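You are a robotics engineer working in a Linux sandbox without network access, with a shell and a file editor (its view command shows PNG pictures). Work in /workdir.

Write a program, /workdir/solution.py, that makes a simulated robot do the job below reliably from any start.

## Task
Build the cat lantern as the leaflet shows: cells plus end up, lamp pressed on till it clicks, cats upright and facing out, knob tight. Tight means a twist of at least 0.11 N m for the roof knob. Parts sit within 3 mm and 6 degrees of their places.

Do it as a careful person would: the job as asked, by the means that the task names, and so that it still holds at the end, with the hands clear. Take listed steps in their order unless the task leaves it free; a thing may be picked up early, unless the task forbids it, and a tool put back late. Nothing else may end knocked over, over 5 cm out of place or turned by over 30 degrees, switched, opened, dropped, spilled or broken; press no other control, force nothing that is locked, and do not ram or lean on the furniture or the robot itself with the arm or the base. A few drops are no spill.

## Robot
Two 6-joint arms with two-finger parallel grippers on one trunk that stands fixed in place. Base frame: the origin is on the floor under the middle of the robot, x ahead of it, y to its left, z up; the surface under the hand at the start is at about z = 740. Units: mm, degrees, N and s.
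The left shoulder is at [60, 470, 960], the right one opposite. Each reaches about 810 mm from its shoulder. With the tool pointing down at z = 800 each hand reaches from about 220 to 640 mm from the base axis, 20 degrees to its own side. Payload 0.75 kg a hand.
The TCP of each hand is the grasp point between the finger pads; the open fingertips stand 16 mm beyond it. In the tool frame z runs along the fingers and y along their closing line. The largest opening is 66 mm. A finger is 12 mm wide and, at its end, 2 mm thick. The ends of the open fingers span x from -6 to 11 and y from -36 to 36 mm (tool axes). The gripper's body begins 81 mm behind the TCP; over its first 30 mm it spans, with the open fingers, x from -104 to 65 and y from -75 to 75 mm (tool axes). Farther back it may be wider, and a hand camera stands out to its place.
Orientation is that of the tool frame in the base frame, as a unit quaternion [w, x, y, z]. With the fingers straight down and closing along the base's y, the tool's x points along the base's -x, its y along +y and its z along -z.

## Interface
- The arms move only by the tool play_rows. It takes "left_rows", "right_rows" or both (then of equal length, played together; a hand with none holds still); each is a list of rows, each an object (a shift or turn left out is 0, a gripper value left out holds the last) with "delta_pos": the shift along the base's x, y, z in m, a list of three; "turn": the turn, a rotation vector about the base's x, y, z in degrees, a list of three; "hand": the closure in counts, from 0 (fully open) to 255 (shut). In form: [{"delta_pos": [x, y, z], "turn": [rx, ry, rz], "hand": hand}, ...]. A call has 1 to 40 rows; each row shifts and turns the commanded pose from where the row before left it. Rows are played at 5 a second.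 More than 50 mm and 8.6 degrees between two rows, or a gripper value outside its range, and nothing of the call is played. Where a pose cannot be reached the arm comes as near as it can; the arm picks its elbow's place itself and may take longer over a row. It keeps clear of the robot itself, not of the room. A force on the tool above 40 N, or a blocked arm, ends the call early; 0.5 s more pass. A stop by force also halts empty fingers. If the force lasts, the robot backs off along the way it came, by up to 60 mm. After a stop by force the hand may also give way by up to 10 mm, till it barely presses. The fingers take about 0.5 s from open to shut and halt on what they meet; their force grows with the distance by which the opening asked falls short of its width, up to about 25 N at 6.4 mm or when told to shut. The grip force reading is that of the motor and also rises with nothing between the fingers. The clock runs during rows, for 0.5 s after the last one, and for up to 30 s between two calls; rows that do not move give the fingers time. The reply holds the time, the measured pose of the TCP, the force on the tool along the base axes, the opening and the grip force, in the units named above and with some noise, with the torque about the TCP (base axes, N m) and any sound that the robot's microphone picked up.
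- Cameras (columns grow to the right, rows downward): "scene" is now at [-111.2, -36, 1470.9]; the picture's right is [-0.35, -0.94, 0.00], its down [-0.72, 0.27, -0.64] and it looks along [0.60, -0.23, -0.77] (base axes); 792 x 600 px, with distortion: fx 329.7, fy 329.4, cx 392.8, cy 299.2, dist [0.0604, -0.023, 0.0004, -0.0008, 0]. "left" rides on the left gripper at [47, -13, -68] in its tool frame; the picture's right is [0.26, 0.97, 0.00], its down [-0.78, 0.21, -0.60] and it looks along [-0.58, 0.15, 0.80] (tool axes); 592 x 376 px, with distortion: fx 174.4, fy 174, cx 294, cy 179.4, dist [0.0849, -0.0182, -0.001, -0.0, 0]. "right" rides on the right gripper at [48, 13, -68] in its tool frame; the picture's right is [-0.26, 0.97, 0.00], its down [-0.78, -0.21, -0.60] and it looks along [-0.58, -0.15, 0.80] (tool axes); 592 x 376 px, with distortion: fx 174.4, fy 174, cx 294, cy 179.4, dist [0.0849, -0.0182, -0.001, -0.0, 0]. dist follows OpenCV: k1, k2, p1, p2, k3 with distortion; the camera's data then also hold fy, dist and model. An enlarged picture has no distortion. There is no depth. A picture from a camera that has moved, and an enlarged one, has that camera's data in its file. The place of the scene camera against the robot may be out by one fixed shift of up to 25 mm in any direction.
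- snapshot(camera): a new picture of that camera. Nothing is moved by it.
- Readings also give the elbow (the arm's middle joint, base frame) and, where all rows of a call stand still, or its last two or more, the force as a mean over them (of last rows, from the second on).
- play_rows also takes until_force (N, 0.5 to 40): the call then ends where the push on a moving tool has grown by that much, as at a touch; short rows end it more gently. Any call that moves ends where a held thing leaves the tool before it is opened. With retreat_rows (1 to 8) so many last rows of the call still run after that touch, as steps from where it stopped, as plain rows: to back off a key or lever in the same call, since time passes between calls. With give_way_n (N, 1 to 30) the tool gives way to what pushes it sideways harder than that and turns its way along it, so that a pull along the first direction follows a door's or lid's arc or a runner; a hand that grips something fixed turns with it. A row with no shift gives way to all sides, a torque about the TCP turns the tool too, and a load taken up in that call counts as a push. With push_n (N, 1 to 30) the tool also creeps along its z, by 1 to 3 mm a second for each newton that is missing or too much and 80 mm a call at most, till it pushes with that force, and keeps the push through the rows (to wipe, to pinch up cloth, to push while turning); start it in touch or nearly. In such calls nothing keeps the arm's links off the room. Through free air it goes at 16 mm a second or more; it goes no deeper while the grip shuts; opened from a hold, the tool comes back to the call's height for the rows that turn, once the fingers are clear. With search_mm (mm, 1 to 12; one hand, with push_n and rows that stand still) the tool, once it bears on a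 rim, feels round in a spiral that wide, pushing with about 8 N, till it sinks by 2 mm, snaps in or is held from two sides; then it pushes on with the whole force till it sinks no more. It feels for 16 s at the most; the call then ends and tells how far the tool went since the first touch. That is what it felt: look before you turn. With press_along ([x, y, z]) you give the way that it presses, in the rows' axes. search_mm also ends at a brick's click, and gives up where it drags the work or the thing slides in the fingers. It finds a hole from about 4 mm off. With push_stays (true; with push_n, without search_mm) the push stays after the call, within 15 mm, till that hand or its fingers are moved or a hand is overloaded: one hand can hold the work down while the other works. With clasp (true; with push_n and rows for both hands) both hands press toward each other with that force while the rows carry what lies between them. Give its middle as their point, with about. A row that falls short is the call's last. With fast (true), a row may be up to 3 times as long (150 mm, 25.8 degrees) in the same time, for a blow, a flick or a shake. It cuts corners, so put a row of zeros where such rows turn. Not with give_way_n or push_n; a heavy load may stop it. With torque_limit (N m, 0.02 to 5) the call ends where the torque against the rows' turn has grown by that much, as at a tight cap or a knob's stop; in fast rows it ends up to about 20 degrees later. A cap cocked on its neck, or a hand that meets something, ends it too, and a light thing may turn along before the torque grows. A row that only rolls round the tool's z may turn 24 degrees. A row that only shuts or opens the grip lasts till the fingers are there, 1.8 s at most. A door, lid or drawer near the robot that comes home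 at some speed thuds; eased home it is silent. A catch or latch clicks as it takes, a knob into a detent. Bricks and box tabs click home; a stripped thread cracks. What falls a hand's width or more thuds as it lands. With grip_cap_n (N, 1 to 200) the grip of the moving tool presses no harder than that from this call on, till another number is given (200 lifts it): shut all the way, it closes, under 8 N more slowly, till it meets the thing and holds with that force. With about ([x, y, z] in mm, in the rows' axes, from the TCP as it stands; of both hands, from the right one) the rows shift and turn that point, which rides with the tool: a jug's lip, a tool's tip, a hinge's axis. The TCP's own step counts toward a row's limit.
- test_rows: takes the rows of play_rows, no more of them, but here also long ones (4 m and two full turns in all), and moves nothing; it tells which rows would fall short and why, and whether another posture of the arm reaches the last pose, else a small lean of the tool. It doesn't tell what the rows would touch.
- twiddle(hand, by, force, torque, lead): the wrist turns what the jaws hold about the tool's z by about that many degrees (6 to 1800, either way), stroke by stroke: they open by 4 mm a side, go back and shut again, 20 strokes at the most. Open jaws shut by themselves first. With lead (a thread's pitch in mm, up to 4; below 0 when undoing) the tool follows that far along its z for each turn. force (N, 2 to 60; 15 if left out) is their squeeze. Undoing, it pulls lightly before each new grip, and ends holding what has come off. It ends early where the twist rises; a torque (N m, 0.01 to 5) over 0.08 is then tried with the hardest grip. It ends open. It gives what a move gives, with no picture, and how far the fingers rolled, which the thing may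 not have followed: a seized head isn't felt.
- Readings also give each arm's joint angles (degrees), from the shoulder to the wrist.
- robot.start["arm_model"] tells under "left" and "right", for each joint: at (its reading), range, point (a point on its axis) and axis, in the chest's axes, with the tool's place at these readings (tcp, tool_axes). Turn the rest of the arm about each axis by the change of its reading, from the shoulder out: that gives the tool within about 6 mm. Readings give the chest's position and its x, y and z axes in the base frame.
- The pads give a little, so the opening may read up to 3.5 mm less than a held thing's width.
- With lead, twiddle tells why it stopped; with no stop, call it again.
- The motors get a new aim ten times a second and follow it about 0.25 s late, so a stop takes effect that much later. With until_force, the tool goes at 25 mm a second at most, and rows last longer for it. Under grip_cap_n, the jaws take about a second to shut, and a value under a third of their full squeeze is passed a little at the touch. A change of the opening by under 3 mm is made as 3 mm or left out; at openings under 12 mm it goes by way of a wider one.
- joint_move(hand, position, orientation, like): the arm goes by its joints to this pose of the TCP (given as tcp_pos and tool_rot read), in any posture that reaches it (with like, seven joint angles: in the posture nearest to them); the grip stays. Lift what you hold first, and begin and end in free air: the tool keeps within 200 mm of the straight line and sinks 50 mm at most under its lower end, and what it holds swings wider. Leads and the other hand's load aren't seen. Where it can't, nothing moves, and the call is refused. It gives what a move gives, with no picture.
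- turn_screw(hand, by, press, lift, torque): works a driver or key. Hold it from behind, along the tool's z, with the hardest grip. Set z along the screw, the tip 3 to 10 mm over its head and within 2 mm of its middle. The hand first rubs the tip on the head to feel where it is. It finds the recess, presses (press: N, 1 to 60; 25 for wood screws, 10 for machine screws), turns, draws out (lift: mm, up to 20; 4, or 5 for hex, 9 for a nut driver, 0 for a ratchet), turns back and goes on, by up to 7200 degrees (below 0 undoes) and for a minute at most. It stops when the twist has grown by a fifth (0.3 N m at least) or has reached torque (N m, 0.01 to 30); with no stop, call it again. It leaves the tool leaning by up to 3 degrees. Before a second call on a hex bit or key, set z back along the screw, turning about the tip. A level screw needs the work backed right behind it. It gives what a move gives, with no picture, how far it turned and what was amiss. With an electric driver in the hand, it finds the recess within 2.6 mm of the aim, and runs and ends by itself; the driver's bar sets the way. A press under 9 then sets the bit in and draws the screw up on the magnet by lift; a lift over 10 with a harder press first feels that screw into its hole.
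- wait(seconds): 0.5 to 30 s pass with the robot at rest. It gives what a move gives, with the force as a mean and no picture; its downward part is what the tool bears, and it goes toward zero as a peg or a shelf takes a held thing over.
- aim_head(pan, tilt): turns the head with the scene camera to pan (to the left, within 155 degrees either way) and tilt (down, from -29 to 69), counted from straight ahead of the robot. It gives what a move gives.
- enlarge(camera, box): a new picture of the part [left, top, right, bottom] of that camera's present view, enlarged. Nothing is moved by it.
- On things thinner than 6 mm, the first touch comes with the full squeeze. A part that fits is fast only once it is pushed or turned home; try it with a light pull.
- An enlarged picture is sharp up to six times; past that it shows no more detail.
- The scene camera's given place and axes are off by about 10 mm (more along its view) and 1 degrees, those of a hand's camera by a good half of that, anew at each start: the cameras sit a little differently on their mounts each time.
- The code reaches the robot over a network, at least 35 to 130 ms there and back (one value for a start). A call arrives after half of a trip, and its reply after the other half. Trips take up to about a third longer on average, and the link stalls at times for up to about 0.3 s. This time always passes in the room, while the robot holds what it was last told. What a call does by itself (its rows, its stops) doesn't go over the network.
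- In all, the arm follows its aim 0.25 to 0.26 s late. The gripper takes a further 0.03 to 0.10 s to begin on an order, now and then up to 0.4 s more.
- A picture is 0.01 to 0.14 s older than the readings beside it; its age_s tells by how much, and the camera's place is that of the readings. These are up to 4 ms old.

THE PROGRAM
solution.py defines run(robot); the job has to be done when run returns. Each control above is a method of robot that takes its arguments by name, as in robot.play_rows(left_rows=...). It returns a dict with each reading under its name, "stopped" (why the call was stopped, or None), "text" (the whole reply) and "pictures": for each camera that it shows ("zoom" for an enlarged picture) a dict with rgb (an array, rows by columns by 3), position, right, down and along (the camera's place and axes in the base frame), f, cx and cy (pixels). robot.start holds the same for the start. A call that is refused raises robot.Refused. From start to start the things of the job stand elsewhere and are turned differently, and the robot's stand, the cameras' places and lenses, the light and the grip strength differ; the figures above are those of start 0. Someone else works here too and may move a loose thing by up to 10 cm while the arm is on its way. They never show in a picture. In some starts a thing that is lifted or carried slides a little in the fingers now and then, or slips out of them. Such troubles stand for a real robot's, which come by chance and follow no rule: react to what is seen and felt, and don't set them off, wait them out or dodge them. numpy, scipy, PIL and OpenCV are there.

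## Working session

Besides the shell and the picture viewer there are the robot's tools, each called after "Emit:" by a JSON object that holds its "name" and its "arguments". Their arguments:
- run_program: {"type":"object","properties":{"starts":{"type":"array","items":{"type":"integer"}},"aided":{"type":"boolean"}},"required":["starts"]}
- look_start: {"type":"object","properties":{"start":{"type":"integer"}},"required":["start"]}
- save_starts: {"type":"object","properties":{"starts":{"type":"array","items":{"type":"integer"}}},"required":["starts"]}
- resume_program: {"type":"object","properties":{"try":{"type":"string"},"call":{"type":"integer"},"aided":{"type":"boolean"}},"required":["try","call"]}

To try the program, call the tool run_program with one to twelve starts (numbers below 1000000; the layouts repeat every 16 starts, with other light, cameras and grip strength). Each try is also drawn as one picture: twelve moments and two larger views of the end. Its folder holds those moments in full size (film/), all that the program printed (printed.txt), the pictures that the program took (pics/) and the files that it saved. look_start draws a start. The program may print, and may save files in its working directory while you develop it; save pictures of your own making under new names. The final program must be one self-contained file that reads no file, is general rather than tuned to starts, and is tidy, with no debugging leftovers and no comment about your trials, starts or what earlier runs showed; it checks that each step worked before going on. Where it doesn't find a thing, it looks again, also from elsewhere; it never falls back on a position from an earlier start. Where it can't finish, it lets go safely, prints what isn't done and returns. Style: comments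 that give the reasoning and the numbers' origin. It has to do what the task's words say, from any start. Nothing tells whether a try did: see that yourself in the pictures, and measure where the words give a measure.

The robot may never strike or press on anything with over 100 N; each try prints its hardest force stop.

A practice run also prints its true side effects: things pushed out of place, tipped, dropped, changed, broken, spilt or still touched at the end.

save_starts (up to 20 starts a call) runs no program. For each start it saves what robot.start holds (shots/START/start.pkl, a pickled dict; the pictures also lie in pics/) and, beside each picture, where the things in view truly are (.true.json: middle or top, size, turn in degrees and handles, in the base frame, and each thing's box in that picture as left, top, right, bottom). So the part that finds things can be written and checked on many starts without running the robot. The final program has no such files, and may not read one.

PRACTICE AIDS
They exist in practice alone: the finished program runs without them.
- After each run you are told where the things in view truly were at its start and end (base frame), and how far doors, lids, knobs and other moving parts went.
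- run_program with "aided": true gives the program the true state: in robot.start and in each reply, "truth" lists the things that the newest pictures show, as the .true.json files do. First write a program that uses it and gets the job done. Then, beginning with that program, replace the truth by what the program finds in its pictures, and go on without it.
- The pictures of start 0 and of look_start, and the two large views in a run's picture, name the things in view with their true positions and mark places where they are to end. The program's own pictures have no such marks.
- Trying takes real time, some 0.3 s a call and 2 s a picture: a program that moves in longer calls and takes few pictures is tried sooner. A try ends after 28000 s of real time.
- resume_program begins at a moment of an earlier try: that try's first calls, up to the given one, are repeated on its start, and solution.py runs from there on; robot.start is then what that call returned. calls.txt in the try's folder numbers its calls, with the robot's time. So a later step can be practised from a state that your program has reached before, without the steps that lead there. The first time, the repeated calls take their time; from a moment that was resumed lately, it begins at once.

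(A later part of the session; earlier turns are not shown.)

Emit:
{"name": "run_program", "arguments": {"starts": [113,114,115,116,119,120,121,122,123,125,126,132], "aided": true}}

```text
start 113: the program ran to its end; ended at 534 s after 317 calls; force stops 0; side effects: none; picture: runs/024_start113/film.png
truly, at the start (base frame, mm): alkaline cell middle [358.0, 266.0, 747.0], turned 180.0 degrees; alkaline cell middle [434.0, 150.0, 779.0], turned 111.0 degrees; alkaline cell middle [458.0, 84.0, 779.0], turned 178.0 degrees; lamp diffuser middle [449.0, 289.0, 749.0], turned -128.0 degrees; corner post middle [482.0, 42.0, 801.0], turned -90.0 degrees; corner post middle [482.0, -8.0, 801.0], turned -90.0 degrees; corner post middle [537.0, 42.0, 801.0], turned -90.0 degrees; corner post middle [537.0, -8.0, 801.0], turned -90.0 degrees; corner post middle [592.0, 42.0, 801.0], turned -90.0 degrees; corner post middle [592.0, -8.0, 801.0], turned -90.0 degrees; cat panel middle [483.0, 195.0, 789.0], turned -90.0 degrees; cat panel middle [483.0, 115.0, 789.0], turned -90.0 degrees; cat panel middle [538.0, 195.0, 789.0], turned -90.0 degrees; cat panel middle [538.0, 115.0, 789.0], turned -90.0 degrees; cat panel middle [593.0, 195.0, 789.0], turned -90.0 degrees; cat panel middle [593.0, 115.0, 789.0], turned -90.0 degrees
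truly, at the end (base frame, mm): alkaline cell middle [482.0, -143.0, 787.0], turned -46.0 degrees; alkaline cell middle [482.0, -116.0, 787.0], turned 140.0 degrees; alkaline cell middle [505.0, -130.0, 787.0], turned 69.0 degrees; lamp diffuser middle [489.0, -130.0, 831.0], turned -125.0 degrees; corner post middle [482.0, 42.0, 801.0], turned -90.0 degrees; corner post middle [482.0, -8.0, 801.0], turned -90.0 degrees; corner post middle [537.0, 42.0, 801.0], turned -90.0 degrees; corner post middle [537.0, -8.0, 801.0], turned -90.0 degrees; corner post middle [592.0, 42.0, 801.0], turned -90.0 degrees; corner post middle [592.0, -8.0, 801.0], turned -90.0 degrees; cat panel middle [484.0, 195.0, 789.0], turned -90.0 degrees; cat panel middle [484.0, 115.0, 789.0], turned -90.0 degrees; cat panel middle [539.0, 195.0, 789.0], turned -90.0 degrees; cat panel middle [539.0, 115.0, 789.0], turned -90.0 degrees; cat panel middle [594.0, 195.0, 789.0], turned -90.0 degrees; cat panel middle [594.0, 115.0, 789.0], turned -90.0 degrees
The lantern is built.
 534.0 #317 END real 1255 cpu 124

start 114: the program ran to its end; ended at 488 s after 292 calls; force stops 0; side effects: none; picture: runs/024_start114/film.png
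truly, at the start (base frame, mm): alkaline cell middle [396.0, 316.0, 747.0], turned 1.0 degrees; alkaline cell middle [441.0, 223.0, 779.0], turned 26.0 degrees; alkaline cell middle [430.0, 144.0, 779.0], turned -179.0 degrees; lamp diffuser middle [434.0, 64.0, 763.0], turned 21.0 degrees; corner post middle [482.0, 92.0, 801.0], turned -90.0 degrees; corner post middle [482.0, 42.0, 801.0], turned -90.0 degrees; corner post middle [537.0, 92.0, 801.0], turned -90.0 degrees; corner post middle [537.0, 42.0, 801.0], turned -90.0 degrees; corner post middle [592.0, 92.0, 801.0], turned -90.0 degrees; corner post middle [592.0, 42.0, 801.0], turned -90.0 degrees; cat panel middle [483.0, 245.0, 789.0], turned -90.0 degrees; cat panel middle [483.0, 165.0, 789.0], turned -90.0 degrees; cat panel middle [538.0, 245.0, 789.0], turned -90.0 degrees; cat panel middle [538.0, 165.0, 789.0], turned -90.0 degrees; cat panel middle [593.0, 245.0, 789.0], turned -90.0 degrees; cat panel middle [593.0, 165.0, 789.0], turned -90.0 degrees
truly, at the end (base frame, mm): alkaline cell middle [482.0, -94.0, 787.0], turned 69.0 degrees; alkaline cell middle [482.0, -67.0, 787.0], turned 38.0 degrees; alkaline cell middle [505.0, -80.0, 787.0], turned 93.0 degrees; lamp diffuser middle [489.0, -80.0, 831.0], turned 21.0 degrees; corner post middle [482.0, 92.0, 801.0], turned -90.0 degrees; corner post middle [482.0, 42.0, 801.0], turned -90.0 degrees; corner post middle [537.0, 92.0, 801.0], turned -90.0 degrees; corner post middle [537.0, 42.0, 801.0], turned -90.0 degrees; corner post middle [592.0, 92.0, 801.0], turned -90.0 degrees; corner post middle [592.0, 42.0, 801.0], turned -90.0 degrees; cat panel middle [484.0, 245.0, 789.0], turned -90.0 degrees; cat panel middle [484.0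, 165.0, 789.0], turned -90.0 degrees; cat panel middle [539.0, 245.0, 789.0], turned -90.0 degrees; cat panel middle [539.0, 165.0, 789.0], turned -90.0 degrees; cat panel middle [594.0, 245.0, 789.0], turned -90.0 degrees; cat panel middle [594.0, 165.0, 789.0], turned -90.0 degrees
The lantern is built.
 488.5 #292 END real 1187 cpu 126

start 115: the program ran to its end; ended at 428 s after 254 calls; force stops 0; side effects: none; picture: runs/024_start115/film.png
truly, at the start (base frame, mm): alkaline cell middle [278.0, 332.0, 747.0], turned -92.0 degrees; alkaline cell middle [335.0, 314.0, 779.0], turned 32.0 degrees; alkaline cell middle [403.0, 240.0, 779.0], turned -88.0 degrees; lamp diffuser middle [246.0, -121.0, 753.0], turned 85.0 degrees; corner post middle [432.0, 142.0, 801.0], turned -90.0 degrees; corner post middle [432.0, 92.0, 801.0], turned -90.0 degrees; corner post middle [487.0, 142.0, 801.0], turned -90.0 degrees; corner post middle [487.0, 92.0, 801.0], turned -90.0 degrees; corner post middle [542.0, 142.0, 801.0], turned -90.0 degrees; corner post middle [542.0, 92.0, 801.0], turned -90.0 degrees; cat panel middle [433.0, 295.0, 789.0], turned -90.0 degrees; cat panel middle [433.0, 215.0, 789.0], turned -90.0 degrees; cat panel middle [488.0, 295.0, 789.0], turned -90.0 degrees; cat panel middle [488.0, 215.0, 789.0], turned -90.0 degrees; cat panel middle [543.0, 295.0, 789.0], turned -90.0 degrees; cat panel middle [543.0, 215.0, 789.0], turned -90.0 degrees
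truly, at the end (base frame, mm): alkaline cell middle [433.0, -43.0, 787.0], turned 113.0 degrees; alkaline cell middle [456.0, -29.0, 787.0], turned -85.0 degrees; alkaline cell middle [433.0, -16.0, 787.0], turned -105.0 degrees; lamp diffuser middle [441.0, -29.0, 831.0], turned 30.0 degrees; corner post middle [432.0, 142.0, 801.0], turned -90.0 degrees; corner post middle [432.0, 92.0, 801.0], turned -90.0 degrees; corner post middle [487.0, 142.0, 801.0], turned -90.0 degrees; corner post middle [487.0, 92.0, 801.0], turned -90.0 degrees; corner post middle [542.0, 142.0, 801.0], turned -90.0 degrees; corner post middle [542.0, 92.0, 801.0], turned -90.0 degrees; cat panel middle [434.0, 295.0, 789.0], turned -90.0 degrees; cat panel middle [434.0, 215.0, 789.0], turned -90.0 degrees; cat panel middle [489.0, 295.0, 789.0], turned -90.0 degrees; cat panel middle [489.0, 215.0, 789.0], turned -90.0 degrees; cat panel middle [544.0, 295.0, 789.0], turned -90.0 degrees; cat panel middle [544.0, 215.0, 789.0], turned -90.0 degrees
The lantern is built.
 427.9 #254 END real 1228 cpu 162

start 116: the program ran to its end; ended at 597 s after 332 calls; force stops 0; side effects: none; picture: runs/024_start116/film.png
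truly, at the start (base frame, mm): alkaline cell middle [430.0, 225.0, 779.0], turned -180.0 degrees; alkaline cell middle [378.0, 110.0, 779.0], turned 32.0 degrees; lamp diffuser middle [389.0, 190.0, 763.0], turned -104.0 degrees; corner post middle [482.0, 92.0, 801.0], turned -90.0 degrees; corner post middle [482.0, 42.0, 801.0], turned -90.0 degrees; corner post middle [537.0, 92.0, 801.0], turned -90.0 degrees; corner post middle [537.0, 42.0, 801.0], turned -90.0 degrees; corner post middle [592.0, 92.0, 801.0], turned -90.0 degrees; corner post middle [592.0, 42.0, 801.0], turned -90.0 degrees; cat panel middle [483.0, 245.0, 789.0], turned -90.0 degrees; cat panel middle [483.0, 165.0, 789.0], turned -90.0 degrees; cat panel middle [538.0, 245.0, 789.0], turned -90.0 degrees; cat panel middle [538.0, 165.0, 789.0], turned -90.0 degrees; cat panel middle [593.0, 245.0, 789.0], turned -90.0 degrees; cat panel middle [593.0, 165.0, 789.0], turned -90.0 degrees; top frame middle [556.0, -250.0, 767.0], turned -90.0 degrees
truly, at the end (base frame, mm): alkaline cell middle [481.0, -67.0, 787.0], turned 78.0 degrees; alkaline cell middle [505.0, -80.0, 787.0], turned 89.0 degrees; alkaline cell middle [482.0, -94.0, 787.0], turned 15.0 degrees; lamp diffuser middle [489.0, -80.0, 831.0], turned -72.0 degrees; corner post middle [482.0, 92.0, 801.0], turned -90.0 degrees; corner post middle [482.0, 42.0, 801.0], turned -90.0 degrees; corner post middle [537.0, 92.0, 801.0], turned -90.0 degrees; corner post middle [537.0, 42.0, 801.0], turned -90.0 degrees; corner post middle [592.0, 92.0, 801.0], turned -90.0 degrees; corner post middle [592.0, 42.0, 801.0], turned -90.0 degrees; cat panel middle [484.0, 245.0, 789.0], turned -90.0 degrees; cat panel middle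 [484.0, 165.0, 789.0], turned -90.0 degrees; cat panel middle [539.0, 245.0, 789.0], turned -90.0 degrees; cat panel middle [539.0, 165.0, 789.0], turned -90.0 degrees; cat panel middle [594.0, 245.0, 789.0], turned -90.0 degrees; cat panel middle [594.0, 165.0, 789.0], turned -90.0 degrees
The lantern is built.
 596.9 #332 END real 1390 cpu 182

start 119: the program ran to its end; ended at 440 s after 250 calls; force stops 0; side effects: none; picture: runs/024_start119/film.png
truly, at the start (base frame, mm): alkaline cell middle [325.0, 148.0, 765.0], turned 14.0 degrees; alkaline cell middle [398.0, 53.0, 779.0], turned 69.0 degrees; alkaline cell middle [279.0, -60.0, 747.0], turned 87.0 degrees; lamp diffuser middle [348.0, -216.0, 763.0], turned 142.0 degrees; corner post middle [432.0, -58.0, 801.0], turned -90.0 degrees; corner post middle [432.0, -108.0, 801.0], turned -90.0 degrees; corner post middle [487.0, -58.0, 801.0], turned -90.0 degrees; corner post middle [487.0, -108.0, 801.0], turned -90.0 degrees; corner post middle [542.0, -58.0, 801.0], turned -90.0 degrees; corner post middle [542.0, -108.0, 801.0], turned -90.0 degrees; cat panel middle [433.0, 95.0, 789.0], turned -90.0 degrees; cat panel middle [433.0, 15.0, 789.0], turned -90.0 degrees; cat panel middle [488.0, 95.0, 789.0], turned -90.0 degrees; cat panel middle [488.0, 15.0, 789.0], turned -90.0 degrees; cat panel middle [543.0, 95.0, 789.0], turned -90.0 degrees; cat panel middle [543.0, 15.0, 789.0], turned -90.0 degrees
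truly, at the end (base frame, mm): alkaline cell middle [431.0, -217.0, 787.0], turned -93.0 degrees; alkaline cell middle [455.0, -230.0, 787.0], turned -130.0 degrees; alkaline cell middle [432.0, -244.0, 787.0], turned -176.0 degrees; lamp diffuser middle [439.0, -230.0, 831.0], turned 127.0 degrees; corner post middle [432.0, -58.0, 801.0], turned -90.0 degrees; corner post middle [432.0, -108.0, 801.0], turned -90.0 degrees; corner post middle [487.0, -58.0, 801.0], turned -90.0 degrees; corner post middle [487.0, -108.0, 801.0], turned -90.0 degrees; corner post middle [542.0, -58.0, 801.0], turned -90.0 degrees; corner post middle [542.0, -108.0, 801.0], turned -90.0 degrees; cat panel middle [434.0, 95.0, 789.0], turned -90.0 degrees; cat panel middle [434.0, 15.0, 789.0], turned -90.0 degrees; cat panel middle [489.0, 95.0, 789.0], turned -90.0 degrees; cat panel middle [489.0, 15.0, 789.0], turned -90.0 degrees; cat panel middle [544.0, 95.0, 789.0], turned -90.0 degrees; cat panel middle [544.0, 15.0, 789.0], turned -90.0 degrees
The lantern is built.
 439.4 #250 END real 1081 cpu 114

start 120: the program ran to its end; ended at 509 s after 317 calls; force stops 0; side effects: none; picture: runs/024_start120/film.png
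truly, at the start (base frame, mm): alkaline cell middle [399.0, 318.0, 747.0], turned 3.0 degrees; alkaline cell middle [373.0, 234.0, 779.0], turned -48.0 degrees; alkaline cell middle [279.0, -63.0, 747.0], turned -91.0 degrees; lamp diffuser middle [348.0, -275.0, 763.0], turned -78.0 degrees; corner post middle [432.0, 92.0, 801.0], turned -90.0 degrees; corner post middle [432.0, 42.0, 801.0], turned -90.0 degrees; corner post middle [487.0, 92.0, 801.0], turned -90.0 degrees; corner post middle [487.0, 42.0, 801.0], turned -90.0 degrees; corner post middle [542.0, 92.0, 801.0], turned -90.0 degrees; corner post middle [542.0, 42.0, 801.0], turned -90.0 degrees; cat panel middle [433.0, 245.0, 789.0], turned -90.0 degrees; cat panel middle [433.0, 165.0, 789.0], turned -90.0 degrees; cat panel middle [488.0, 245.0, 789.0], turned -90.0 degrees; cat panel middle [488.0, 165.0, 789.0], turned -90.0 degrees; cat panel middle [543.0, 245.0, 789.0], turned -90.0 degrees; cat panel middle [543.0, 165.0, 789.0], turned -90.0 degrees
truly, at the end (base frame, mm): alkaline cell middle [456.0, -80.0, 787.0], turned 102.0 degrees; alkaline cell middle [432.0, -66.0, 787.0], turned 1.0 degrees; alkaline cell middle [432.0, -93.0, 787.0], turned -117.0 degrees; lamp diffuser middle [440.0, -80.0, 831.0], turned -63.0 degrees; corner post middle [432.0, 92.0, 801.0], turned -90.0 degrees; corner post middle [432.0, 42.0, 801.0], turned -90.0 degrees; corner post middle [487.0, 92.0, 801.0], turned -90.0 degrees; corner post middle [487.0, 42.0, 801.0], turned -90.0 degrees; corner post middle [542.0, 92.0, 801.0], turned -90.0 degrees; corner post middle [542.0, 42.0, 801.0], turned -90.0 degrees; cat panel middle [434.0, 245.0, 789.0], turned -90.0 degrees; cat panel middle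 [434.0, 165.0, 789.0], turned -90.0 degrees; cat panel middle [489.0, 245.0, 789.0], turned -90.0 degrees; cat panel middle [489.0, 165.0, 789.0], turned -90.0 degrees; cat panel middle [544.0, 245.0, 789.0], turned -90.0 degrees; cat panel middle [544.0, 165.0, 789.0], turned -90.0 degrees
The lantern is built.
 508.5 #317 END real 1347 cpu 170

start 121: the program ran to its end; ended at 476 s after 281 calls; force stops 0; side effects: none; picture: runs/024_start121/film.png
truly, at the start (base frame, mm): alkaline cell middle [343.0, 109.0, 779.0], turned 10.0 degrees; alkaline cell middle [318.0, 55.0, 779.0], turned -168.0 degrees; alkaline cell middle [228.0, -45.0, 747.0], turned -94.0 degrees; lamp diffuser middle [342.0, -53.0, 763.0], turned 144.0 degrees; corner post middle [382.0, -8.0, 801.0], turned -90.0 degrees; corner post middle [382.0, -58.0, 801.0], turned -90.0 degrees; corner post middle [437.0, -8.0, 801.0], turned -90.0 degrees; corner post middle [437.0, -58.0, 801.0], turned -90.0 degrees; corner post middle [492.0, -8.0, 801.0], turned -90.0 degrees; corner post middle [492.0, -58.0, 801.0], turned -90.0 degrees; cat panel middle [383.0, 145.0, 789.0], turned -90.0 degrees; cat panel middle [383.0, 65.0, 789.0], turned -90.0 degrees; cat panel middle [438.0, 145.0, 789.0], turned -90.0 degrees; cat panel middle [438.0, 65.0, 789.0], turned -90.0 degrees; cat panel middle [493.0, 145.0, 789.0], turned -90.0 degrees; cat panel middle [493.0, 65.0, 789.0], turned -90.0 degrees
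truly, at the end (base frame, mm): alkaline cell middle [382.0, -167.0, 787.0], turned -85.0 degrees; alkaline cell middle [405.0, -180.0, 787.0], turned 128.0 degrees; alkaline cell middle [382.0, -193.0, 787.0], turned -42.0 degrees; lamp diffuser middle [389.0, -181.0, 831.0], turned -171.0 degrees; corner post middle [382.0, -8.0, 801.0], turned -90.0 degrees; corner post middle [382.0, -58.0, 801.0], turned -90.0 degrees; corner post middle [437.0, -8.0, 801.0], turned -90.0 degrees; corner post middle [437.0, -58.0, 801.0], turned -90.0 degrees; corner post middle [492.0, -8.0, 801.0], turned -90.0 degrees; corner post middle [492.0, -58.0, 801.0], turned -90.0 degrees; cat panel middle [384.0, 145.0, 789.0], turned -90.0 degrees; cat panel middle [384.0, 65.0, 789.0], turned -90.0 degrees; cat panel middle [439.0, 145.0, 789.0], turned -90.0 degrees; cat panel middle [439.0, 65.0, 789.0], turned -90.0 degrees; cat panel middle [494.0, 145.0, 789.0], turned -90.0 degrees; cat panel middle [494.0, 65.0, 789.0], turned -90.0 degrees
The lantern is built.
 476.5 #281 END real 1260 cpu 160

start 122: the program ran to its end; ended at 424 s after 236 calls; force stops 0; side effects: none; picture: runs/024_start122/film.png
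truly, at the start (base frame, mm): alkaline cell middle [349.0, 317.0, 779.0], turned -146.0 degrees; alkaline cell middle [284.0, 209.0, 779.0], turned -177.0 degrees; alkaline cell middle [287.0, 61.0, 779.0], turned 7.0 degrees; lamp diffuser middle [265.0, -49.0, 763.0], turned -47.0 degrees; corner post middle [382.0, 142.0, 801.0], turned -90.0 degrees; corner post middle [382.0, 92.0, 801.0], turned -90.0 degrees; corner post middle [437.0, 142.0, 801.0], turned -90.0 degrees; corner post middle [437.0, 92.0, 801.0], turned -90.0 degrees; corner post middle [492.0, 142.0, 801.0], turned -90.0 degrees; corner post middle [492.0, 92.0, 801.0], turned -90.0 degrees; cat panel middle [383.0, 295.0, 789.0], turned -90.0 degrees; cat panel middle [383.0, 215.0, 789.0], turned -90.0 degrees; cat panel middle [438.0, 295.0, 789.0], turned -90.0 degrees; cat panel middle [438.0, 215.0, 789.0], turned -90.0 degrees; cat panel middle [493.0, 295.0, 789.0], turned -90.0 degrees; cat panel middle [493.0, 215.0, 789.0], turned -90.0 degrees
truly, at the end (base frame, mm): alkaline cell middle [382.0, -16.0, 787.0], turned -176.0 degrees; alkaline cell middle [406.0, -30.0, 787.0], turned 79.0 degrees; alkaline cell middle [382.0, -43.0, 787.0], turned 5.0 degrees; lamp diffuser middle [389.0, -30.0, 831.0], turned -62.0 degrees; corner post middle [382.0, 142.0, 801.0], turned -90.0 degrees; corner post middle [382.0, 92.0, 801.0], turned -90.0 degrees; corner post middle [437.0, 142.0, 801.0], turned -90.0 degrees; corner post middle [437.0, 92.0, 801.0], turned -90.0 degrees; corner post middle [492.0, 142.0, 801.0], turned -90.0 degrees; corner post middle [492.0, 92.0, 801.0], turned -90.0 degrees; cat panel middle [384.0, 295.0, 789.0], turned -90.0 degrees; cat panel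 middle [384.0, 215.0, 789.0], turned -90.0 degrees; cat panel middle [439.0, 295.0, 789.0], turned -90.0 degrees; cat panel middle [439.0, 215.0, 789.0], turned -90.0 degrees; cat panel middle [494.0, 295.0, 789.0], turned -90.0 degrees; cat panel middle [494.0, 215.0, 789.0], turned -90.0 degrees
The lantern is built.
 423.9 #236 END real 1066 cpu 112

start 123: the program ran to its end; ended at 534 s after 304 calls; force stops 0; side effects: none; picture: runs/024_start123/film.png
truly, at the start (base frame, mm): alkaline cell middle [574.0, 190.0, 779.0], turned -7.0 degrees; alkaline cell middle [573.0, 131.0, 779.0], turned 160.0 degrees; alkaline cell middle [278.0, 48.0, 747.0], turned -93.0 degrees; lamp diffuser middle [337.0, -38.0, 763.0], turned -153.0 degrees; corner post middle [432.0, 42.0, 801.0], turned -90.0 degrees; corner post middle [432.0, -8.0, 801.0], turned -90.0 degrees; corner post middle [487.0, 42.0, 801.0], turned -90.0 degrees; corner post middle [487.0, -8.0, 801.0], turned -90.0 degrees; corner post middle [542.0, 42.0, 801.0], turned -90.0 degrees; corner post middle [542.0, -8.0, 801.0], turned -90.0 degrees; cat panel middle [433.0, 195.0, 789.0], turned -90.0 degrees; cat panel middle [433.0, 115.0, 789.0], turned -90.0 degrees; cat panel middle [488.0, 195.0, 789.0], turned -90.0 degrees; cat panel middle [488.0, 115.0, 789.0], turned -90.0 degrees; cat panel middle [543.0, 195.0, 789.0], turned -90.0 degrees; cat panel middle [543.0, 115.0, 789.0], turned -90.0 degrees
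truly, at the end (base frame, mm): alkaline cell middle [432.0, -117.0, 787.0], turned -19.0 degrees; alkaline cell middle [455.0, -130.0, 787.0], turned 39.0 degrees; alkaline cell middle [432.0, -144.0, 787.0], turned 0.0 degrees; lamp diffuser middle [439.0, -130.0, 831.0], turned -168.0 degrees; corner post middle [432.0, 42.0, 801.0], turned -90.0 degrees; corner post middle [432.0, -8.0, 801.0], turned -90.0 degrees; corner post middle [487.0, 42.0, 801.0], turned -90.0 degrees; corner post middle [487.0, -8.0, 801.0], turned -90.0 degrees; corner post middle [542.0, 42.0, 801.0], turned -90.0 degrees; corner post middle [542.0, -8.0, 801.0], turned -90.0 degrees; cat panel middle [434.0, 195.0, 789.0], turned -90.0 degrees; cat panel middle [434.0, 115.0, 789.0], turned -90.0 degrees; cat panel middle [489.0, 195.0, 789.0], turned -90.0 degrees; cat panel middle [489.0, 115.0, 789.0], turned -90.0 degrees; cat panel middle [544.0, 195.0, 789.0], turned -90.0 degrees; cat panel middle [544.0, 115.0, 789.0], turned -90.0 degrees
The lantern is built.
 534.0 #304 END real 1349 cpu 168

start 125: the program ran to its end; ended at 478 s after 278 calls; force stops 0; side effects: none; picture: runs/024_start125/film.png
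truly, at the start (base frame, mm): alkaline cell middle [349.0, 249.0, 765.0], turned -132.0 degrees; alkaline cell middle [573.0, 132.0, 779.0], turned -9.0 degrees; alkaline cell middle [374.0, 58.0, 779.0], turned 103.0 degrees; lamp diffuser middle [328.0, -186.0, 763.0], turned 93.0 degrees; corner post middle [432.0, 42.0, 801.0], turned -90.0 degrees; corner post middle [432.0, -8.0, 801.0], turned -90.0 degrees; corner post middle [487.0, 42.0, 801.0], turned -90.0 degrees; corner post middle [487.0, -8.0, 801.0], turned -90.0 degrees; corner post middle [542.0, 42.0, 801.0], turned -90.0 degrees; corner post middle [542.0, -8.0, 801.0], turned -90.0 degrees; cat panel middle [433.0, 195.0, 789.0], turned -90.0 degrees; cat panel middle [433.0, 115.0, 789.0], turned -90.0 degrees; cat panel middle [488.0, 195.0, 789.0], turned -90.0 degrees; cat panel middle [488.0, 115.0, 789.0], turned -90.0 degrees; cat panel middle [543.0, 195.0, 789.0], turned -90.0 degrees; cat panel middle [543.0, 115.0, 789.0], turned -90.0 degrees
truly, at the end (base frame, mm): alkaline cell middle [431.0, -117.0, 787.0], turned -104.0 degrees; alkaline cell middle [455.0, -130.0, 787.0], turned -128.0 degrees; alkaline cell middle [432.0, -143.0, 787.0], turned 103.0 degrees; lamp diffuser middle [439.0, -130.0, 831.0], turned 91.0 degrees; corner post middle [432.0, 42.0, 801.0], turned -90.0 degrees; corner post middle [432.0, -8.0, 801.0], turned -90.0 degrees; corner post middle [487.0, 42.0, 801.0], turned -90.0 degrees; corner post middle [487.0, -8.0, 801.0], turned -90.0 degrees; corner post middle [542.0, 42.0, 801.0], turned -90.0 degrees; corner post middle [542.0, -8.0, 801.0], turned -90.0 degrees; cat panel middle [434.0, 195.0, 789.0], turned -90.0 degrees; cat panel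 middle [434.0, 115.0, 789.0], turned -90.0 degrees; cat panel middle [489.0, 195.0, 789.0], turned -90.0 degrees; cat panel middle [489.0, 115.0, 789.0], turned -90.0 degrees; cat panel middle [544.0, 195.0, 789.0], turned -90.0 degrees; cat panel middle [544.0, 115.0, 789.0], turned -90.0 degrees
The lantern is built.
 477.7 #278 END real 1227 cpu 149

start 126: the program ran to its end; ended at 416 s after 258 calls; force stops 0; side effects: none; picture: runs/024_start126/film.png
truly, at the start (base frame, mm): alkaline cell middle [447.0, 215.0, 747.0], turned -178.0 degrees; alkaline cell middle [361.0, 121.0, 779.0], turned -56.0 degrees; alkaline cell middle [362.0, 61.0, 779.0], turned -113.0 degrees; lamp diffuser middle [370.0, -264.0, 763.0], turned -176.0 degrees; corner post middle [482.0, -8.0, 801.0], turned -90.0 degrees; corner post middle [482.0, -58.0, 801.0], turned -90.0 degrees; corner post middle [537.0, -8.0, 801.0], turned -90.0 degrees; corner post middle [537.0, -58.0, 801.0], turned -90.0 degrees; corner post middle [592.0, -8.0, 801.0], turned -90.0 degrees; corner post middle [592.0, -58.0, 801.0], turned -90.0 degrees; cat panel middle [483.0, 145.0, 789.0], turned -90.0 degrees; cat panel middle [483.0, 65.0, 789.0], turned -90.0 degrees; cat panel middle [538.0, 145.0, 789.0], turned -90.0 degrees; cat panel middle [538.0, 65.0, 789.0], turned -90.0 degrees; cat panel middle [593.0, 145.0, 789.0], turned -90.0 degrees; cat panel middle [593.0, 65.0, 789.0], turned -90.0 degrees
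truly, at the end (base frame, mm): alkaline cell middle [505.0, -180.0, 787.0], turned -169.0 degrees; alkaline cell middle [482.0, -194.0, 787.0], turned -56.0 degrees; alkaline cell middle [482.0, -167.0, 787.0], turned -67.0 degrees; lamp diffuser middle [490.0, -180.0, 831.0], turned -176.0 degrees; corner post middle [482.0, -8.0, 801.0], turned -90.0 degrees; corner post middle [482.0, -58.0, 801.0], turned -90.0 degrees; corner post middle [537.0, -8.0, 801.0], turned -90.0 degrees; corner post middle [537.0, -58.0, 801.0], turned -90.0 degrees; corner post middle [592.0, -8.0, 801.0], turned -90.0 degrees; corner post middle [592.0, -58.0, 801.0], turned -90.0 degrees; cat panel middle [484.0, 145.0, 789.0], turned -90.0 degrees; cat panel middle [484.0, 65.0, 789.0], turned -90.0 degrees; cat panel middle [539.0, 145.0, 789.0], turned -90.0 degrees; cat panel middle [539.0, 65.0, 789.0], turned -90.0 degrees; cat panel middle [594.0, 145.0, 789.0], turned -90.0 degrees; cat panel middle [594.0, 65.0, 789.0], turned -90.0 degrees
The lantern is built.
 416.3 #258 END real 1068 cpu 113

start 132: the program ran to its end; ended at 614 s after 358 calls; force stops 0; side effects: none; picture: runs/024_start132/film.png
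truly, at the start (base frame, mm): alkaline cell middle [430.0, 225.0, 779.0], turned -180.0 degrees; alkaline cell middle [378.0, 110.0, 779.0], turned 32.0 degrees; lamp diffuser middle [389.0, 190.0, 763.0], turned -104.0 degrees; corner post middle [482.0, 92.0, 801.0], turned -90.0 degrees; corner post middle [482.0, 42.0, 801.0], turned -90.0 degrees; corner post middle [537.0, 92.0, 801.0], turned -90.0 degrees; corner post middle [537.0, 42.0, 801.0], turned -90.0 degrees; corner post middle [592.0, 92.0, 801.0], turned -90.0 degrees; corner post middle [592.0, 42.0, 801.0], turned -90.0 degrees; cat panel middle [483.0, 245.0, 789.0], turned -90.0 degrees; cat panel middle [483.0, 165.0, 789.0], turned -90.0 degrees; cat panel middle [538.0, 245.0, 789.0], turned -90.0 degrees; cat panel middle [538.0, 165.0, 789.0], turned -90.0 degrees; cat panel middle [593.0, 245.0, 789.0], turned -90.0 degrees; cat panel middle [593.0, 165.0, 789.0], turned -90.0 degrees; top frame middle [556.0, -250.0, 767.0], turned -90.0 degrees
truly, at the end (base frame, mm): alkaline cell middle [482.0, -66.0, 787.0], turned 80.0 degrees; alkaline cell middle [505.0, -80.0, 787.0], turned 94.0 degrees; alkaline cell middle [482.0, -93.0, 787.0], turned 29.0 degrees; lamp diffuser middle [489.0, -80.0, 831.0], turned -90.0 degrees; corner post middle [482.0, 92.0, 801.0], turned -90.0 degrees; corner post middle [482.0, 42.0, 801.0], turned -90.0 degrees; corner post middle [537.0, 92.0, 801.0], turned -90.0 degrees; corner post middle [537.0, 42.0, 801.0], turned -90.0 degrees; corner post middle [592.0, 92.0, 801.0], turned -90.0 degrees; corner post middle [592.0, 42.0, 801.0], turned -90.0 degrees; cat panel middle [484.0, 245.0, 789.0], turned -90.0 degrees; cat panel middle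 [484.0, 165.0, 789.0], turned -90.0 degrees; cat panel middle [539.0, 245.0, 789.0], turned -90.0 degrees; cat panel middle [539.0, 165.0, 789.0], turned -90.0 degrees; cat panel middle [594.0, 245.0, 789.0], turned -90.0 degrees; cat panel middle [594.0, 165.0, 789.0], turned -90.0 degrees
The lantern is built.
 614.0 #358 END real 1401 cpu 184
```

```bash
cd /workdir; cat > tr.sh <<'EOF'
#!/bin/bash
# tr.sh RUN : troubles per start
for d in runs/$1_start*; do echo -n "${d#runs/}: "; grep -E "TROUBLE|BLOCKED|GAVE|NARROW|GET CLEAR|doubtful|Traceback|reply" $d/out.txt | grep -v -E "heard|torque|twist" | sed -E 's/ +/ /g; s/^ ?[0-9.]+ //; s/\[[^]]*\]//g' | cut -c1-90 | awk '{printf "%s | ", $0} END{print ""}' | cut -c1-900; done
EOF
chmod +x tr.sh; ./tr.sh 024; for d in runs/024_*; do echo -n "${d#runs/} cal:"; grep " cal " $d/out.txt | awk '{printf " %s",$5}'; echo -n "  found:"; grep " found " $d/out.txt | awk '{printf " %s%s",substr($4,1,1),$5}'; echo; done
```

```text
024_start113: 
024_start114: 
024_start115: #51 doubtful cell 0.56  89.00 | 
024_start116: #53 doubtful cell 0.54  0.13 | #55 doubtful knob 0.45  67.65 | #68 travel left 4  NARROW | #278 TROUBLE the diffuser is not where it was | 
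024_start119: 
024_start120: #53 doubtful cell 0.53  87.74 | #208 BLOCKED cell | 
024_start121: #51 doubtful cell 0.55  89.59 | 
024_start122: 
024_start123: #51 doubtful cell 0.55  88.75 | 
024_start125: 
024_start126: 
024_start132: #53 doubtful cell 0.46  0.03 | #55 doubtful knob 0.42  60.73 | #99 GET CLEAR left 62.00 | 
024_start113 cal: 0.72 0.69 0.71 0.67 0.63 0.74 0.65 0.62 0.72 0.70  found: l0.70 c0.70 c0.66 r0.63 d0.58 c0.58 k0.56
024_start114 cal: 0.66 0.76 0.68 0.70 0.71 0.71 0.62 0.67 0.72 0.68 0.64  found: l0.73 c0.69 c0.68 c0.68 d0.65 k0.64 r0.60
024_start115 cal: 0.69 0.73 0.69 0.64 0.68 0.67 0.61 0.61 0.71 0.63  found: l0.73 r0.70 c0.69 c0.66 d0.56 k0.58 c0.67
024_start116 cal: 0.75 0.76 0.67 0.70 0.70 0.72 0.70 0.71 0.74 0.73 0.69  found: l0.73 d0.70 c0.70 c0.67 r0.62 c0.54 k0.54 d0.72
024_start119 cal: 0.73 0.72 0.71 0.68 0.68 0.72 0.70 0.70 0.71 0.76  found: l0.70 d0.69 c0.66 k0.66 c0.59 c0.58 r0.58
024_start120 cal: 0.75 0.73 0.72 0.64 0.69 0.70 0.69 0.67 0.72 0.69 0.65  found: l0.74 d0.73 r0.69 c0.68 k0.66 c0.59 c0.54
024_start121 cal: 0.72 0.69 0.68 0.70 0.64 0.71 0.69 0.72 0.71 0.70  found: c0.70 l0.70 d0.68 c0.66 k0.64 r0.59 c0.60
024_start122 cal: 0.74 0.76 0.74 0.64 0.70 0.72 0.68 0.71 0.73 0.72  found: l0.72 c0.69 c0.67 k0.65 c0.60 d0.59 r0.58
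024_start123 cal: 0.70 0.72 0.66 0.64 0.66 0.73 0.67 0.69 0.64 0.70  found: l0.74 r0.68 d0.59 k0.57 c0.58 c0.58 c0.59
024_start125 cal: 0.68 0.68 0.67 0.59 0.62 0.74 0.68 0.70 0.70 0.74  found: l0.72 r0.72 c0.68 c0.60 d0.59 k0.58 c0.64
024_start126 cal: 0.72 0.66 0.67 0.66 0.68 0.68 0.71 0.65 0.68 0.63 0.74  found: l0.76 d0.70 c0.69 c0.67 k0.62 c0.61 r0.60
024_start132 cal: 0.68 0.74 0.66 0.64 0.71 0.64 0.67 0.71 0.65 0.71 0.72  found: l0.73 d0.72 c0.70 r0.63 c0.59 c0.59 k0.56
```

```bash
cd /workdir && grep -v -E "  tool |  cal |surprise" runs/024_start132/out.txt | awk '{n=substr($2,2)+0; if(n>=50&&n<=125)print}' | sed -E 's/ +/ /g; s/\[ /[/g' | cut -c1-150
```

```text
 123.6 #51 travel left 1 [-8.7 29.59 77.43 -9.45 62.94 -104.4 ] 
 126.7 #53 found lamp 0.73 [-143.41 4.92 9.47] 35.43
 126.7 #53 found diffuser 0.72 [-101.03 269.82 8.99] 0.51
 126.7 #53 found cell 0.70 [-60.12 304.76 25.17] 0.12
 126.7 #53 found roof 0.63 [-44.46 -333.99 28.51] 0.15
 126.7 #53 found cell 0.59 [-112.01 189.92 25.11] 0.17
 126.7 #53 doubtful cell 0.46 [124.31 335.06 25.09] 0.03
 126.7 #53 travel left 1 [-4.33 65.49 33.93 -41.27 93.61 -164.12] 
 160.9 #55 found cell 0.59 [124.31 335.12 24.93] 0.05
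 160.9 #55 doubtful knob 0.42 [-218.98 -86.42 -1.02] 60.73
 160.9 #55 travel left 1 [5.7 -29.96 116.7 -1. 83.31 5.73] 
 172.8 #56 travel right 1 [33.58 32.87 110.34 46.01 65.34 127.01] 
 178.8 #58 travel right 1 [-22.72 -18.52 144.98 18.33 49.11 69.33] 
 185.3 #60 travel right 1 [26.08 5.82 117.99 16.08 61.17 34.56] 
 190.2 #62 travel right 1 [50.85 34.63 72.6 14.81 75.71 46.07] 
 193.9 #64 travel right 1 [-12.49 8.2 114.7 16.12 49.63 83.4 ] 
 199.2 #66 travel right 1 [17.71 15.27 104.37 14.68 51.45 89.51] 
 202.9 #68 travel right 1 [40.03 40.05 62.84 11.19 67.32 98.64] 
 206.7 #70 travel right 1 [-2.58 30.17 79.69 1.11 54.98 143.34] 
 211.4 #72 travel right 1 [18.51 37.69 66.78 0.5 60.67 145.33] 
 215.1 #74 travel right 1 [35.49 46.82 55.25 0.93 48.14 146.34] 
 218.8 #76 travel right 1 [-5.7 -29.96 116.7 1. 83.31 -5.73] 
 224.3 #77 travel left 1 [-41.24 14.46 101.82 -14.71 67.21 -47.84] 
 228.6 #79 travel left 1 [-7.1 -7.21 130.01 -15.58 61.36 -43.87] 
 232.3 #81 travel left 1 [-31.19 23.67 87.46 -10.34 59.31 -102.88] 
 236.2 #83 travel left 1 [-6.76 8.17 110.82 -11.42 51.52 -100.52] 
 239.9 #85 travel left 1 [-28.22 53.04 35.17 2.73 77.89 -153.85] 
 243.8 #87 travel left 1 [-10.08 33.77 70.15 2.7 62.14 -154.2 ] 
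 247.6 #89 found knob 0.56 [-220.29 -85.98 -0.42] 65.31
 247.6 #89 mem 357
 247.6 #89 CHOSE cell [124.31 335.12 24.93] left tilt 5.00 [0. 0. 45.]
 258.6 #90 travel left 1 [-22.38 56.41 38.92 3.58 81.18 -21.25] 
 264.6 #94 measure cell [(0.75, 4), (0.87, 174)] [0.83] [0.14 -0.17 0.21 -0.2 -0.12 -0.17]
 269.1 #96 reached [0. 0. 0.] [0.62 -0.93 1.64 -0.16 -0.04 0.18] [-3.7 1. -1.8]
 270.4 #97 reached [-0.31 0.47 -0.82] [-0.23 0.74 0.19 -0.04 0. 0.2 ] [-1.9 1.2 -3.1]
 271.4 #98 gripped cell 12.70 [-0.35 0.52 0.32 -0.19 -0.16 0.16] [19.3 -8.5 -0.1]
 273.4 #99 bring left inf 0 5.49 inf
 273.4 #99 GET CLEAR left 62.00
 278.4 #100 travel left 3 [-55.37 42.81 68.11 1.2 65.51 4.59] 
 283.1 #104 measure cell [(0.92, 50), (0.89, 199)] [0.85] [0.34 -0.84 -0.82 -1.03 0.01 1.06]
 287.8 #106 SET DOWN cell [0.57 -0.06 1.08 0.11 -0.22 -0.01] [-5.2 8.9 -0.2]
 292.0 #108 CHOSE cell [-120.92 108.79 25.1 ] right tilt 15.00 [0. -0. 41.]
 292.0 #108 travel left 1 [5.7 -29.96 116.7 -1. 83.31 5.73] 
 301.2 #110 travel right 1 [58.05 42.1 68.72 0.25 54.29 -3.24] 
 306.6 #114 measure cell [(0.93, 56), (0.94, 197)] [0.88] [0.16 -0.49 0.24 0.03 -0.02 -1.02]
 308.8 #118 measure cell [(0.98, 50), (0.95, 199)] [0.89] [-0.02 0.04 -0.15 -0.05 -0.07 -0.58]
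 313.5 #120 reached [0. 0. 0.] [-0.74 -0.53 -1.43 0.26 -0.28 -0.07] [1.5 1.3 -0.7]
 314.9 #121 reached [0.37 0.26 0.71] [-0.85 -0.14 -0.78 0.19 -0.15 0.03] [0.8 2.2 -0.4]
 315.8 #122 gripped cell 12.70 [-0.92 -0.23 -0.86 0.23 -0.17 -0. ] [-0.4 -2.1 0.6]
 317.9 #123 bring right 1.77 0 5.65 inf
 317.9 #123 travel right 1 [39.17 48.64 47.95 13.88 77.64 -69.32] 
```

```bash
cd /workdir && cat src/65_planning.py
```

```text
# ---------------------------------------------------------------- choosing grips
# The kit lies mostly on the left and the lantern on the right, and with the tool upright
# neither arm reaches both.  So every grip is rated for each arm where a part lies and where it
# belongs.  If no one grip serves for both, the part is set down on the way and taken anew, or
# passed from hand to hand.

GAP = 12             # the open fingers are this much wider than the part
BACK = 40            # the fingers come and go by this much along their length
PASSING = 6          # what passing a part costs, against about 1 for leaning the tool by 30 degrees
RELAY = 3.5          # what setting it down and taking it anew costs
LEAD = 1.25          # the pitch of the knob's thread, as on any M8 stud


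def opened(width):
    """Openings under 12 mm are reached by way of wider ones, so they are not asked for."""
    return np.clip(width + GAP, 15, WIDEST)


def strain(arm, q):
    """What a posture costs: joints near their ends, a twisted wrist, and having failed in it before.

    As the elbow straightens from about 58 degrees, the soft joints hold the tool ever less well.
    """
    slack = room_in_joints(q)
    cost = (np.maximum(10 - slack, 0) ** 2 / 40 + np.maximum(58 - q[..., 2], 0) ** 2 / 70
            + (np.abs(q[..., 3]) + np.abs(q[..., 5])) / 300
            + sum(4 * (np.abs(q - failed).max(-1) < 15) for failed in arm.shunned))
    return np.where(slack > 0, cost, np.inf)


def effort(arm, room, poses, widths, moves):
    """What it costs to work at each of these tool poses; infinite where the arm cannot.

    moves lists the way there and back as (rise, mm back along the tool, whether the hand is open).
    """
    shape, poses = poses.shape[:-2], poses.reshape(-1, 4, 4)
    widths = np.broadcast_to(widths, shape).ravel()
    legs = [shifted(poses @ at(z=-back), Z * rise) for rise, back, _ in moves]
    q = np.array([arm.joints(leg) for leg in legs])
    cost = strain(arm, q).max(0) + (angle_between(poses[:, :3, 2], -Z) / 30) ** 2
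    # Near a straight wrist a short move would whirl the forearm round.
    cost[np.ptp(q, axis=0).max(1) > 40] = np.inf
    good = np.isfinite(cost)
    for margins, fine in (((1, 2, 5), np.inf), ((2, 4, 8), 8), ((3, 6, 12), 1.5), ((5, 9, 16), 0.7)):
        for leg, joints, (_, _, is_open) in zip(legs, q, moves):
            for width in np.unique(widths):
                mine = good & (widths == width)
                good[mine] = room.takes_hand(leg[mine], arm.side, opened(width) if is_open else width, margins)
            good[good] = room.clear(leg[good] @ arm.wrist(joints[good]), FOREARM_POINTS, 16)
        cost[~good] += fine
    return cost.reshape(shape)


def headroom(kind, T, room):
    """How far a part must rise from a pose to be 8 mm clear of everything."""
    points = carry(T, kind.points)
    return max(20, (room.height(points, 8) - points[:, 2]).max() + 8)


def pick_efforts(arm, room, part):
    """The cost of taking a part, for each of its grips and each turn that maps it on itself."""
    kind = part.kind
    rise = headroom(kind, part.T, room)
    moves = [(0, 0, True), (0, BACK / 2, True), (0, BACK, True), (rise / 2, 0, False), (rise, 0, False)]
    poses = part.T @ kind.turns @ kind.grips[:, None]
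    return effort(arm, room, poses, kind.widths[:, None], moves) + kind.costs[:, None]


def letting_down(rise, drop):
    """The moves that bring a part down from the height rise, let it go at the height drop and back away."""
    return [(rise, 0, False), ((rise + drop) / 2, 0, False), *((drop, back, True) for back in (0, BACK / 2, BACK))]


def place_efforts(arm, room, kind, seat, grips, widths):
    """The cost of seating a part, for each of these grips, each turn and each height of letting go."""
    rise = max(headroom(kind, seat, room), kind.entry + 8)
    poses = seat @ kind.turns @ grips[:, None]
    return np.stack([effort(arm, room, poses, np.reshape(widths, (-1, 1)), letting_down(rise, kind.proud + drop))
                     + drop / 10 for drop in kind.drops], -1)


def parking(bench, kind):
    """Two free spots on the board where a part can stand, as near to both shoulders as may be."""
    x, y = np.array([BOARD_X, BOARD_Y]) - 6 - kind.shape.high[:2].max()
    spots = np.array([at(a, b) for a in np.arange(-x, x, 15) for b in np.arange(-y, y, 15)])
    spots = spots[bench.room().clear(spots, kind.points * [1, 1, 0] + Z * 11, 20)]
    found = []
    for spot in sorted(spots, key=lambda T: max(norm((T - arm.stand)[:2, 3]) for arm in bench.arms)):
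        if len(found) < 2 and all(norm(spot - other) > 60 for other in found):
            found.append(spot)
    return found


def best_of(costs):
    """The least cost in a table, and where it stands."""
    return (costs.min(), np.unravel_index(costs.argmin(), costs.shape)) if costs.size else (np.inf, None)


def hands_apart(other, T, side, width):
    """The least distance from a hand to the points of another.  The palm's points lie far apart, so it needs more."""
    tips, roots, palm = hand_points(side, width)
    gaps = other.query(carry(T, np.concatenate([tips, roots, palm])), distance_upper_bound=22)[0]
    return (np.minimum(gaps, 22) - np.repeat([0, 4, 12], [len(tips), len(roots), len(palm)])).min()


class Ways:
    """What it costs to bring a part to one seat from any grip, with up to two passes."""

    def __init__(self, bench, kind, seat, room, spots=()):
        self.bench, self.kind, self.seat, self.known = bench, kind, seat, {}
        direct = {arm: place_efforts(arm, room, kind, seat, kind.grips, kind.widths).min((1, 2)) + kind.costs
                  for arm in bench.arms}
        self.spots, self.room = spots, room if spots else None
        self.onward = [RELAY + min((pick_efforts(arm, room, Part(kind, spot)).min(1) + direct[arm]).min()
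                                   for arm in direct) for spot in spots]
        for arm in direct:
            relayed = self.relay(arm, kind.grips, kind.widths).min((0, 2), initial=np.inf)
            direct[arm] = np.minimum(direct[arm], relayed + kind.costs)
        # A first guess at the passes: two hands need about a right angle between them.
        axes = (kind.turns @ kind.grips[:, None])[..., :3, 2]
        apart = np.einsum('ik,jtk->ijt', axes[:, 0], axes).min(2)
        passing = np.where((apart < 0.6) & (kind.costs < LAST_RESORT), PASSING + 1.5 * (1 + apart) ** 2, np.inf)
        self.hoped = [direct]
        for _ in range(2):
            self.hoped.append({arm: np.minimum(direct[arm], (passing + self.hoped[-1][bench.other(arm)]).min(1))
                               for arm in direct})

    def relay(self, arm, grips, widths):
        """The cost of going on by way of each spot, for each of these grips and each turn."""
        costs = [effort(arm, self.room, spot @ self.kind.turns @ grips[:, None], np.reshape(widths, (-1, 1)),
                        letting_down(25, 0)) + onward for spot, onward in zip(self.spots, self.onward)]
        return np.reshape(costs, (-1, len(grips), self.kind.folds))

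    def cost(self, arm, g, passes=2):
        """The cost from holding a part by its grip number g."""
        if (arm, g, passes) not in self.known:
            cost = self.hoped[0][arm][g]
            if self.hoped[passes][arm][g] < cost:
                cost = min(cost, self.meeting(arm, self.kind.grips[g], self.kind.widths[g], passes - 1)[0])
            self.known[arm, g, passes] = cost
        return self.known[arm, g, passes]

    def meeting(self, giver, grip, width, more=1):
        """The best pass, with so many more to follow at most: cost, giver's tool pose, taker's grip and width."""
        bench, kind, taker = self.bench, self.kind, self.bench.other(giver)
        turns = kind.turns[::1 + kind.folds // 24]
        grips = (turns @ kind.grips[:, None]).reshape(-1, 4, 4)
        hoped = np.repeat(np.where(kind.costs < LAST_RESORT, self.hoped[more][taker], np.inf), len(turns))
        near = np.flatnonzero(np.isfinite(hoped) & (grips[:, :3, 2] @ grip[:3, 2] < 0.6))
        grips, hoped, numbers = grips[near], hoped[near], near // len(turns)
        # The hands meet midway between the shoulders, each from its own side, at any spin about that line.
        across = unit(grips[:, :3, 2] - grip[:3, 2]) * giver.sign
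        side = unit(np.cross(across, grips[:, :3, 2] + grip[:3, 2] + 0.01 * grip[:3, 0]))
        middle = (grips[:, :3] @ [*PINCH, 1] + carry(grip, PINCH)) / 2
        spins = pose([-70, bench.deck.T[1, 3], 200], about(1, np.arange(0, 360, 20)))
        places = spins @ inv(pose(middle, np.stack([side, across, np.cross(side, across)], -1)))[:, None]
        tools = {giver: places @ grip, taker: places @ grips[:, None]}
        postures = sum(strain(arm, arm.joints(T)) + strain(arm, arm.joints(T @ at(z=-BACK))) / 2
                       + np.maximum(T[..., 2, 2], 0) * 4 for arm, T in tools.items())
        costs = PASSING + postures.min(1, initial=np.inf) / 2
        hand = [cKDTree(carry(grip, np.concatenate(hand_points(giver.side, w)))) for w in (width, opened(width))]
        room, best = bench.room(), (np.inf,)
        for k in np.argsort(costs + hoped):
            if costs[k] + hoped[k] >= best[0]:
                break
            # First the taker's open hand comes, then the giver's opens and goes.
            gap, held, spin = 9, kind.widths[numbers[k]], postures[k].argmin()
            for given, G, w in ((0, grips[k], held), (0, grips[k], opened(held)), (1, grips[k], held),
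                                (0, grips[k] @ at(z=-15), opened(held)),
                                (1, shifted(grips[k], 15 * grip[:3, 2]), held)):
                gap = min(gap, hands_apart(hand[given], G, taker.side, w)) if gap > 2 else gap
            cost = costs[k] + (9 - gap) ** 2 / 8
            if gap > 2 and cost + hoped[k] < best[0] and all(
                    room.takes_hand(T[k, spin, None], arm.side, WIDEST, (20, 20, 20))[0] for arm, T in tools.items()):
                cost += self.cost(taker, numbers[k], more)
                if cost < best[0]:
                    best = (cost, tools[giver][k, spin], grips[k], held)
        return best


def in_order(bench, kind, seats):
    """The ways to some seats, in an order that leaves the hand room at all of them.

    It is found backward: the last seat is the one that is easiest with all the others filled.
    """
    seats, ordered = list(seats), []
    spare = [p for p in bench.parts if p.kind is kind and p.seat is None]
    while seats:
        ways = [Ways(bench, kind, seat, bench.room(spare * (not ordered), [
            Part(kind, other) for other in seats if other is not seat])) for seat in seats]
        last = np.argmin([min(costs.min() for costs in w.hoped[0].values()) for w in ways])
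        ordered.insert(0, ways[last])
        del seats[last]
    return ordered


def choose(bench, ordered, parts):
    """Which of some parts to take for the first of these seats, the arm, the grip and its width; or nothing."""
    ways, kind = ordered[0], ordered[0].kind
    # A part that is hemmed in now may be free later, so the later seats count on room all round.
    room = bench.room(parts)
    later = np.array([[min(*((costs[arm].min(1) + w.hoped[2][arm]).min() for arm in costs), 50) for w in ordered]
                      for costs in ({arm: pick_efforts(arm, room, p) for arm in bench.arms} for p in parts)])[:, 1:]
    options = []
    for k, part in enumerate(parts):
        rest, room = np.delete(later, k, 0), bench.room([part])
        rest = rest[linear_sum_assignment(rest)].sum()
        for arm in bench.arms:
            options += [(rest + costs.min(), part, arm, g, costs.argmin())
                        for g, costs in enumerate(pick_efforts(arm, room, part))]
    best = (np.inf,)
    for cost, part, arm, g, t in sorted(options, key=lambda o: o[0] + ways.hoped[2][o[2]][o[3]]):
        if cost + ways.hoped[2][arm][g] >= best[0] or len(ways.known) > 60 and np.isfinite(best[0]):
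            break
        if cost + ways.cost(arm, g) < best[0]:
            best = (cost + ways.cost(arm, g), part, arm, kind.turns[t] @ kind.grips[g], kind.widths[g])
    return best[1:]


def screwed(T, axis, angles):
    """A pose, carried along the knob's thread by these angles.  Below 0 they screw the knob on."""
    return pose(axis + Z * angles[:, None] * LEAD / 360, about(2, angles)) @ pose(-axis) @ T


def stroke(arm, axis, T, way):
    """Joint readings that take the tool from a pose round the knob's axis, as far as the arm works well.

    A leaning tool swings the wrist out and in.  Near a straight elbow, friction would turn that
    into a rise that lifts the loose roof; so the elbow then has to stay more bent.
    """
    q = arm.joints(screwed(T, axis, np.arange(0, 321, 8) * way))
    bent = q[1:, 2] > 42 + min(angle_between(T[:3, 2], -Z), 13)
    good = bent & (room_in_joints(q[1:]) > 5) & (np.abs(np.diff(q, axis=0)).max(1) < 20)
    return q[1:1 + np.argmin(np.r_[good, False])]


def best_stroke(bench, knob, way, short):
    """The arm and the grip that turn the knob farthest or, for a short turn, that stir shoulder and elbow least."""
    def merit(arm, grip):
        T = knob.T @ grip
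        path = np.r_[[arm.joints(T)], stroke(arm, knob.T[:3, 3], T, way)]
        if len(path) < 5:
            return -np.inf
        gain = -2 * np.ptp(path[:3, 1:3], axis=0).max() if short else len(path)
        cost = angle_between(T[:3, 2], -Z) + strain(arm, path[0]) + strain(arm, arm.joints(T @ at(z=-BACK)))
        return gain - cost / 4

    grips = pinches(KNOB_RIM, 0, (0, -8, 8, -16, 16, -25, 25, -35, 35), range(0, 360, 5))
    best = max(((arm, grip) for arm in bench.arms for grip, _, _ in grips), key=lambda option: merit(*option))
    if np.isinf(merit(*best)):
        raise Trouble('no hand can turn the knob')
    return best
```

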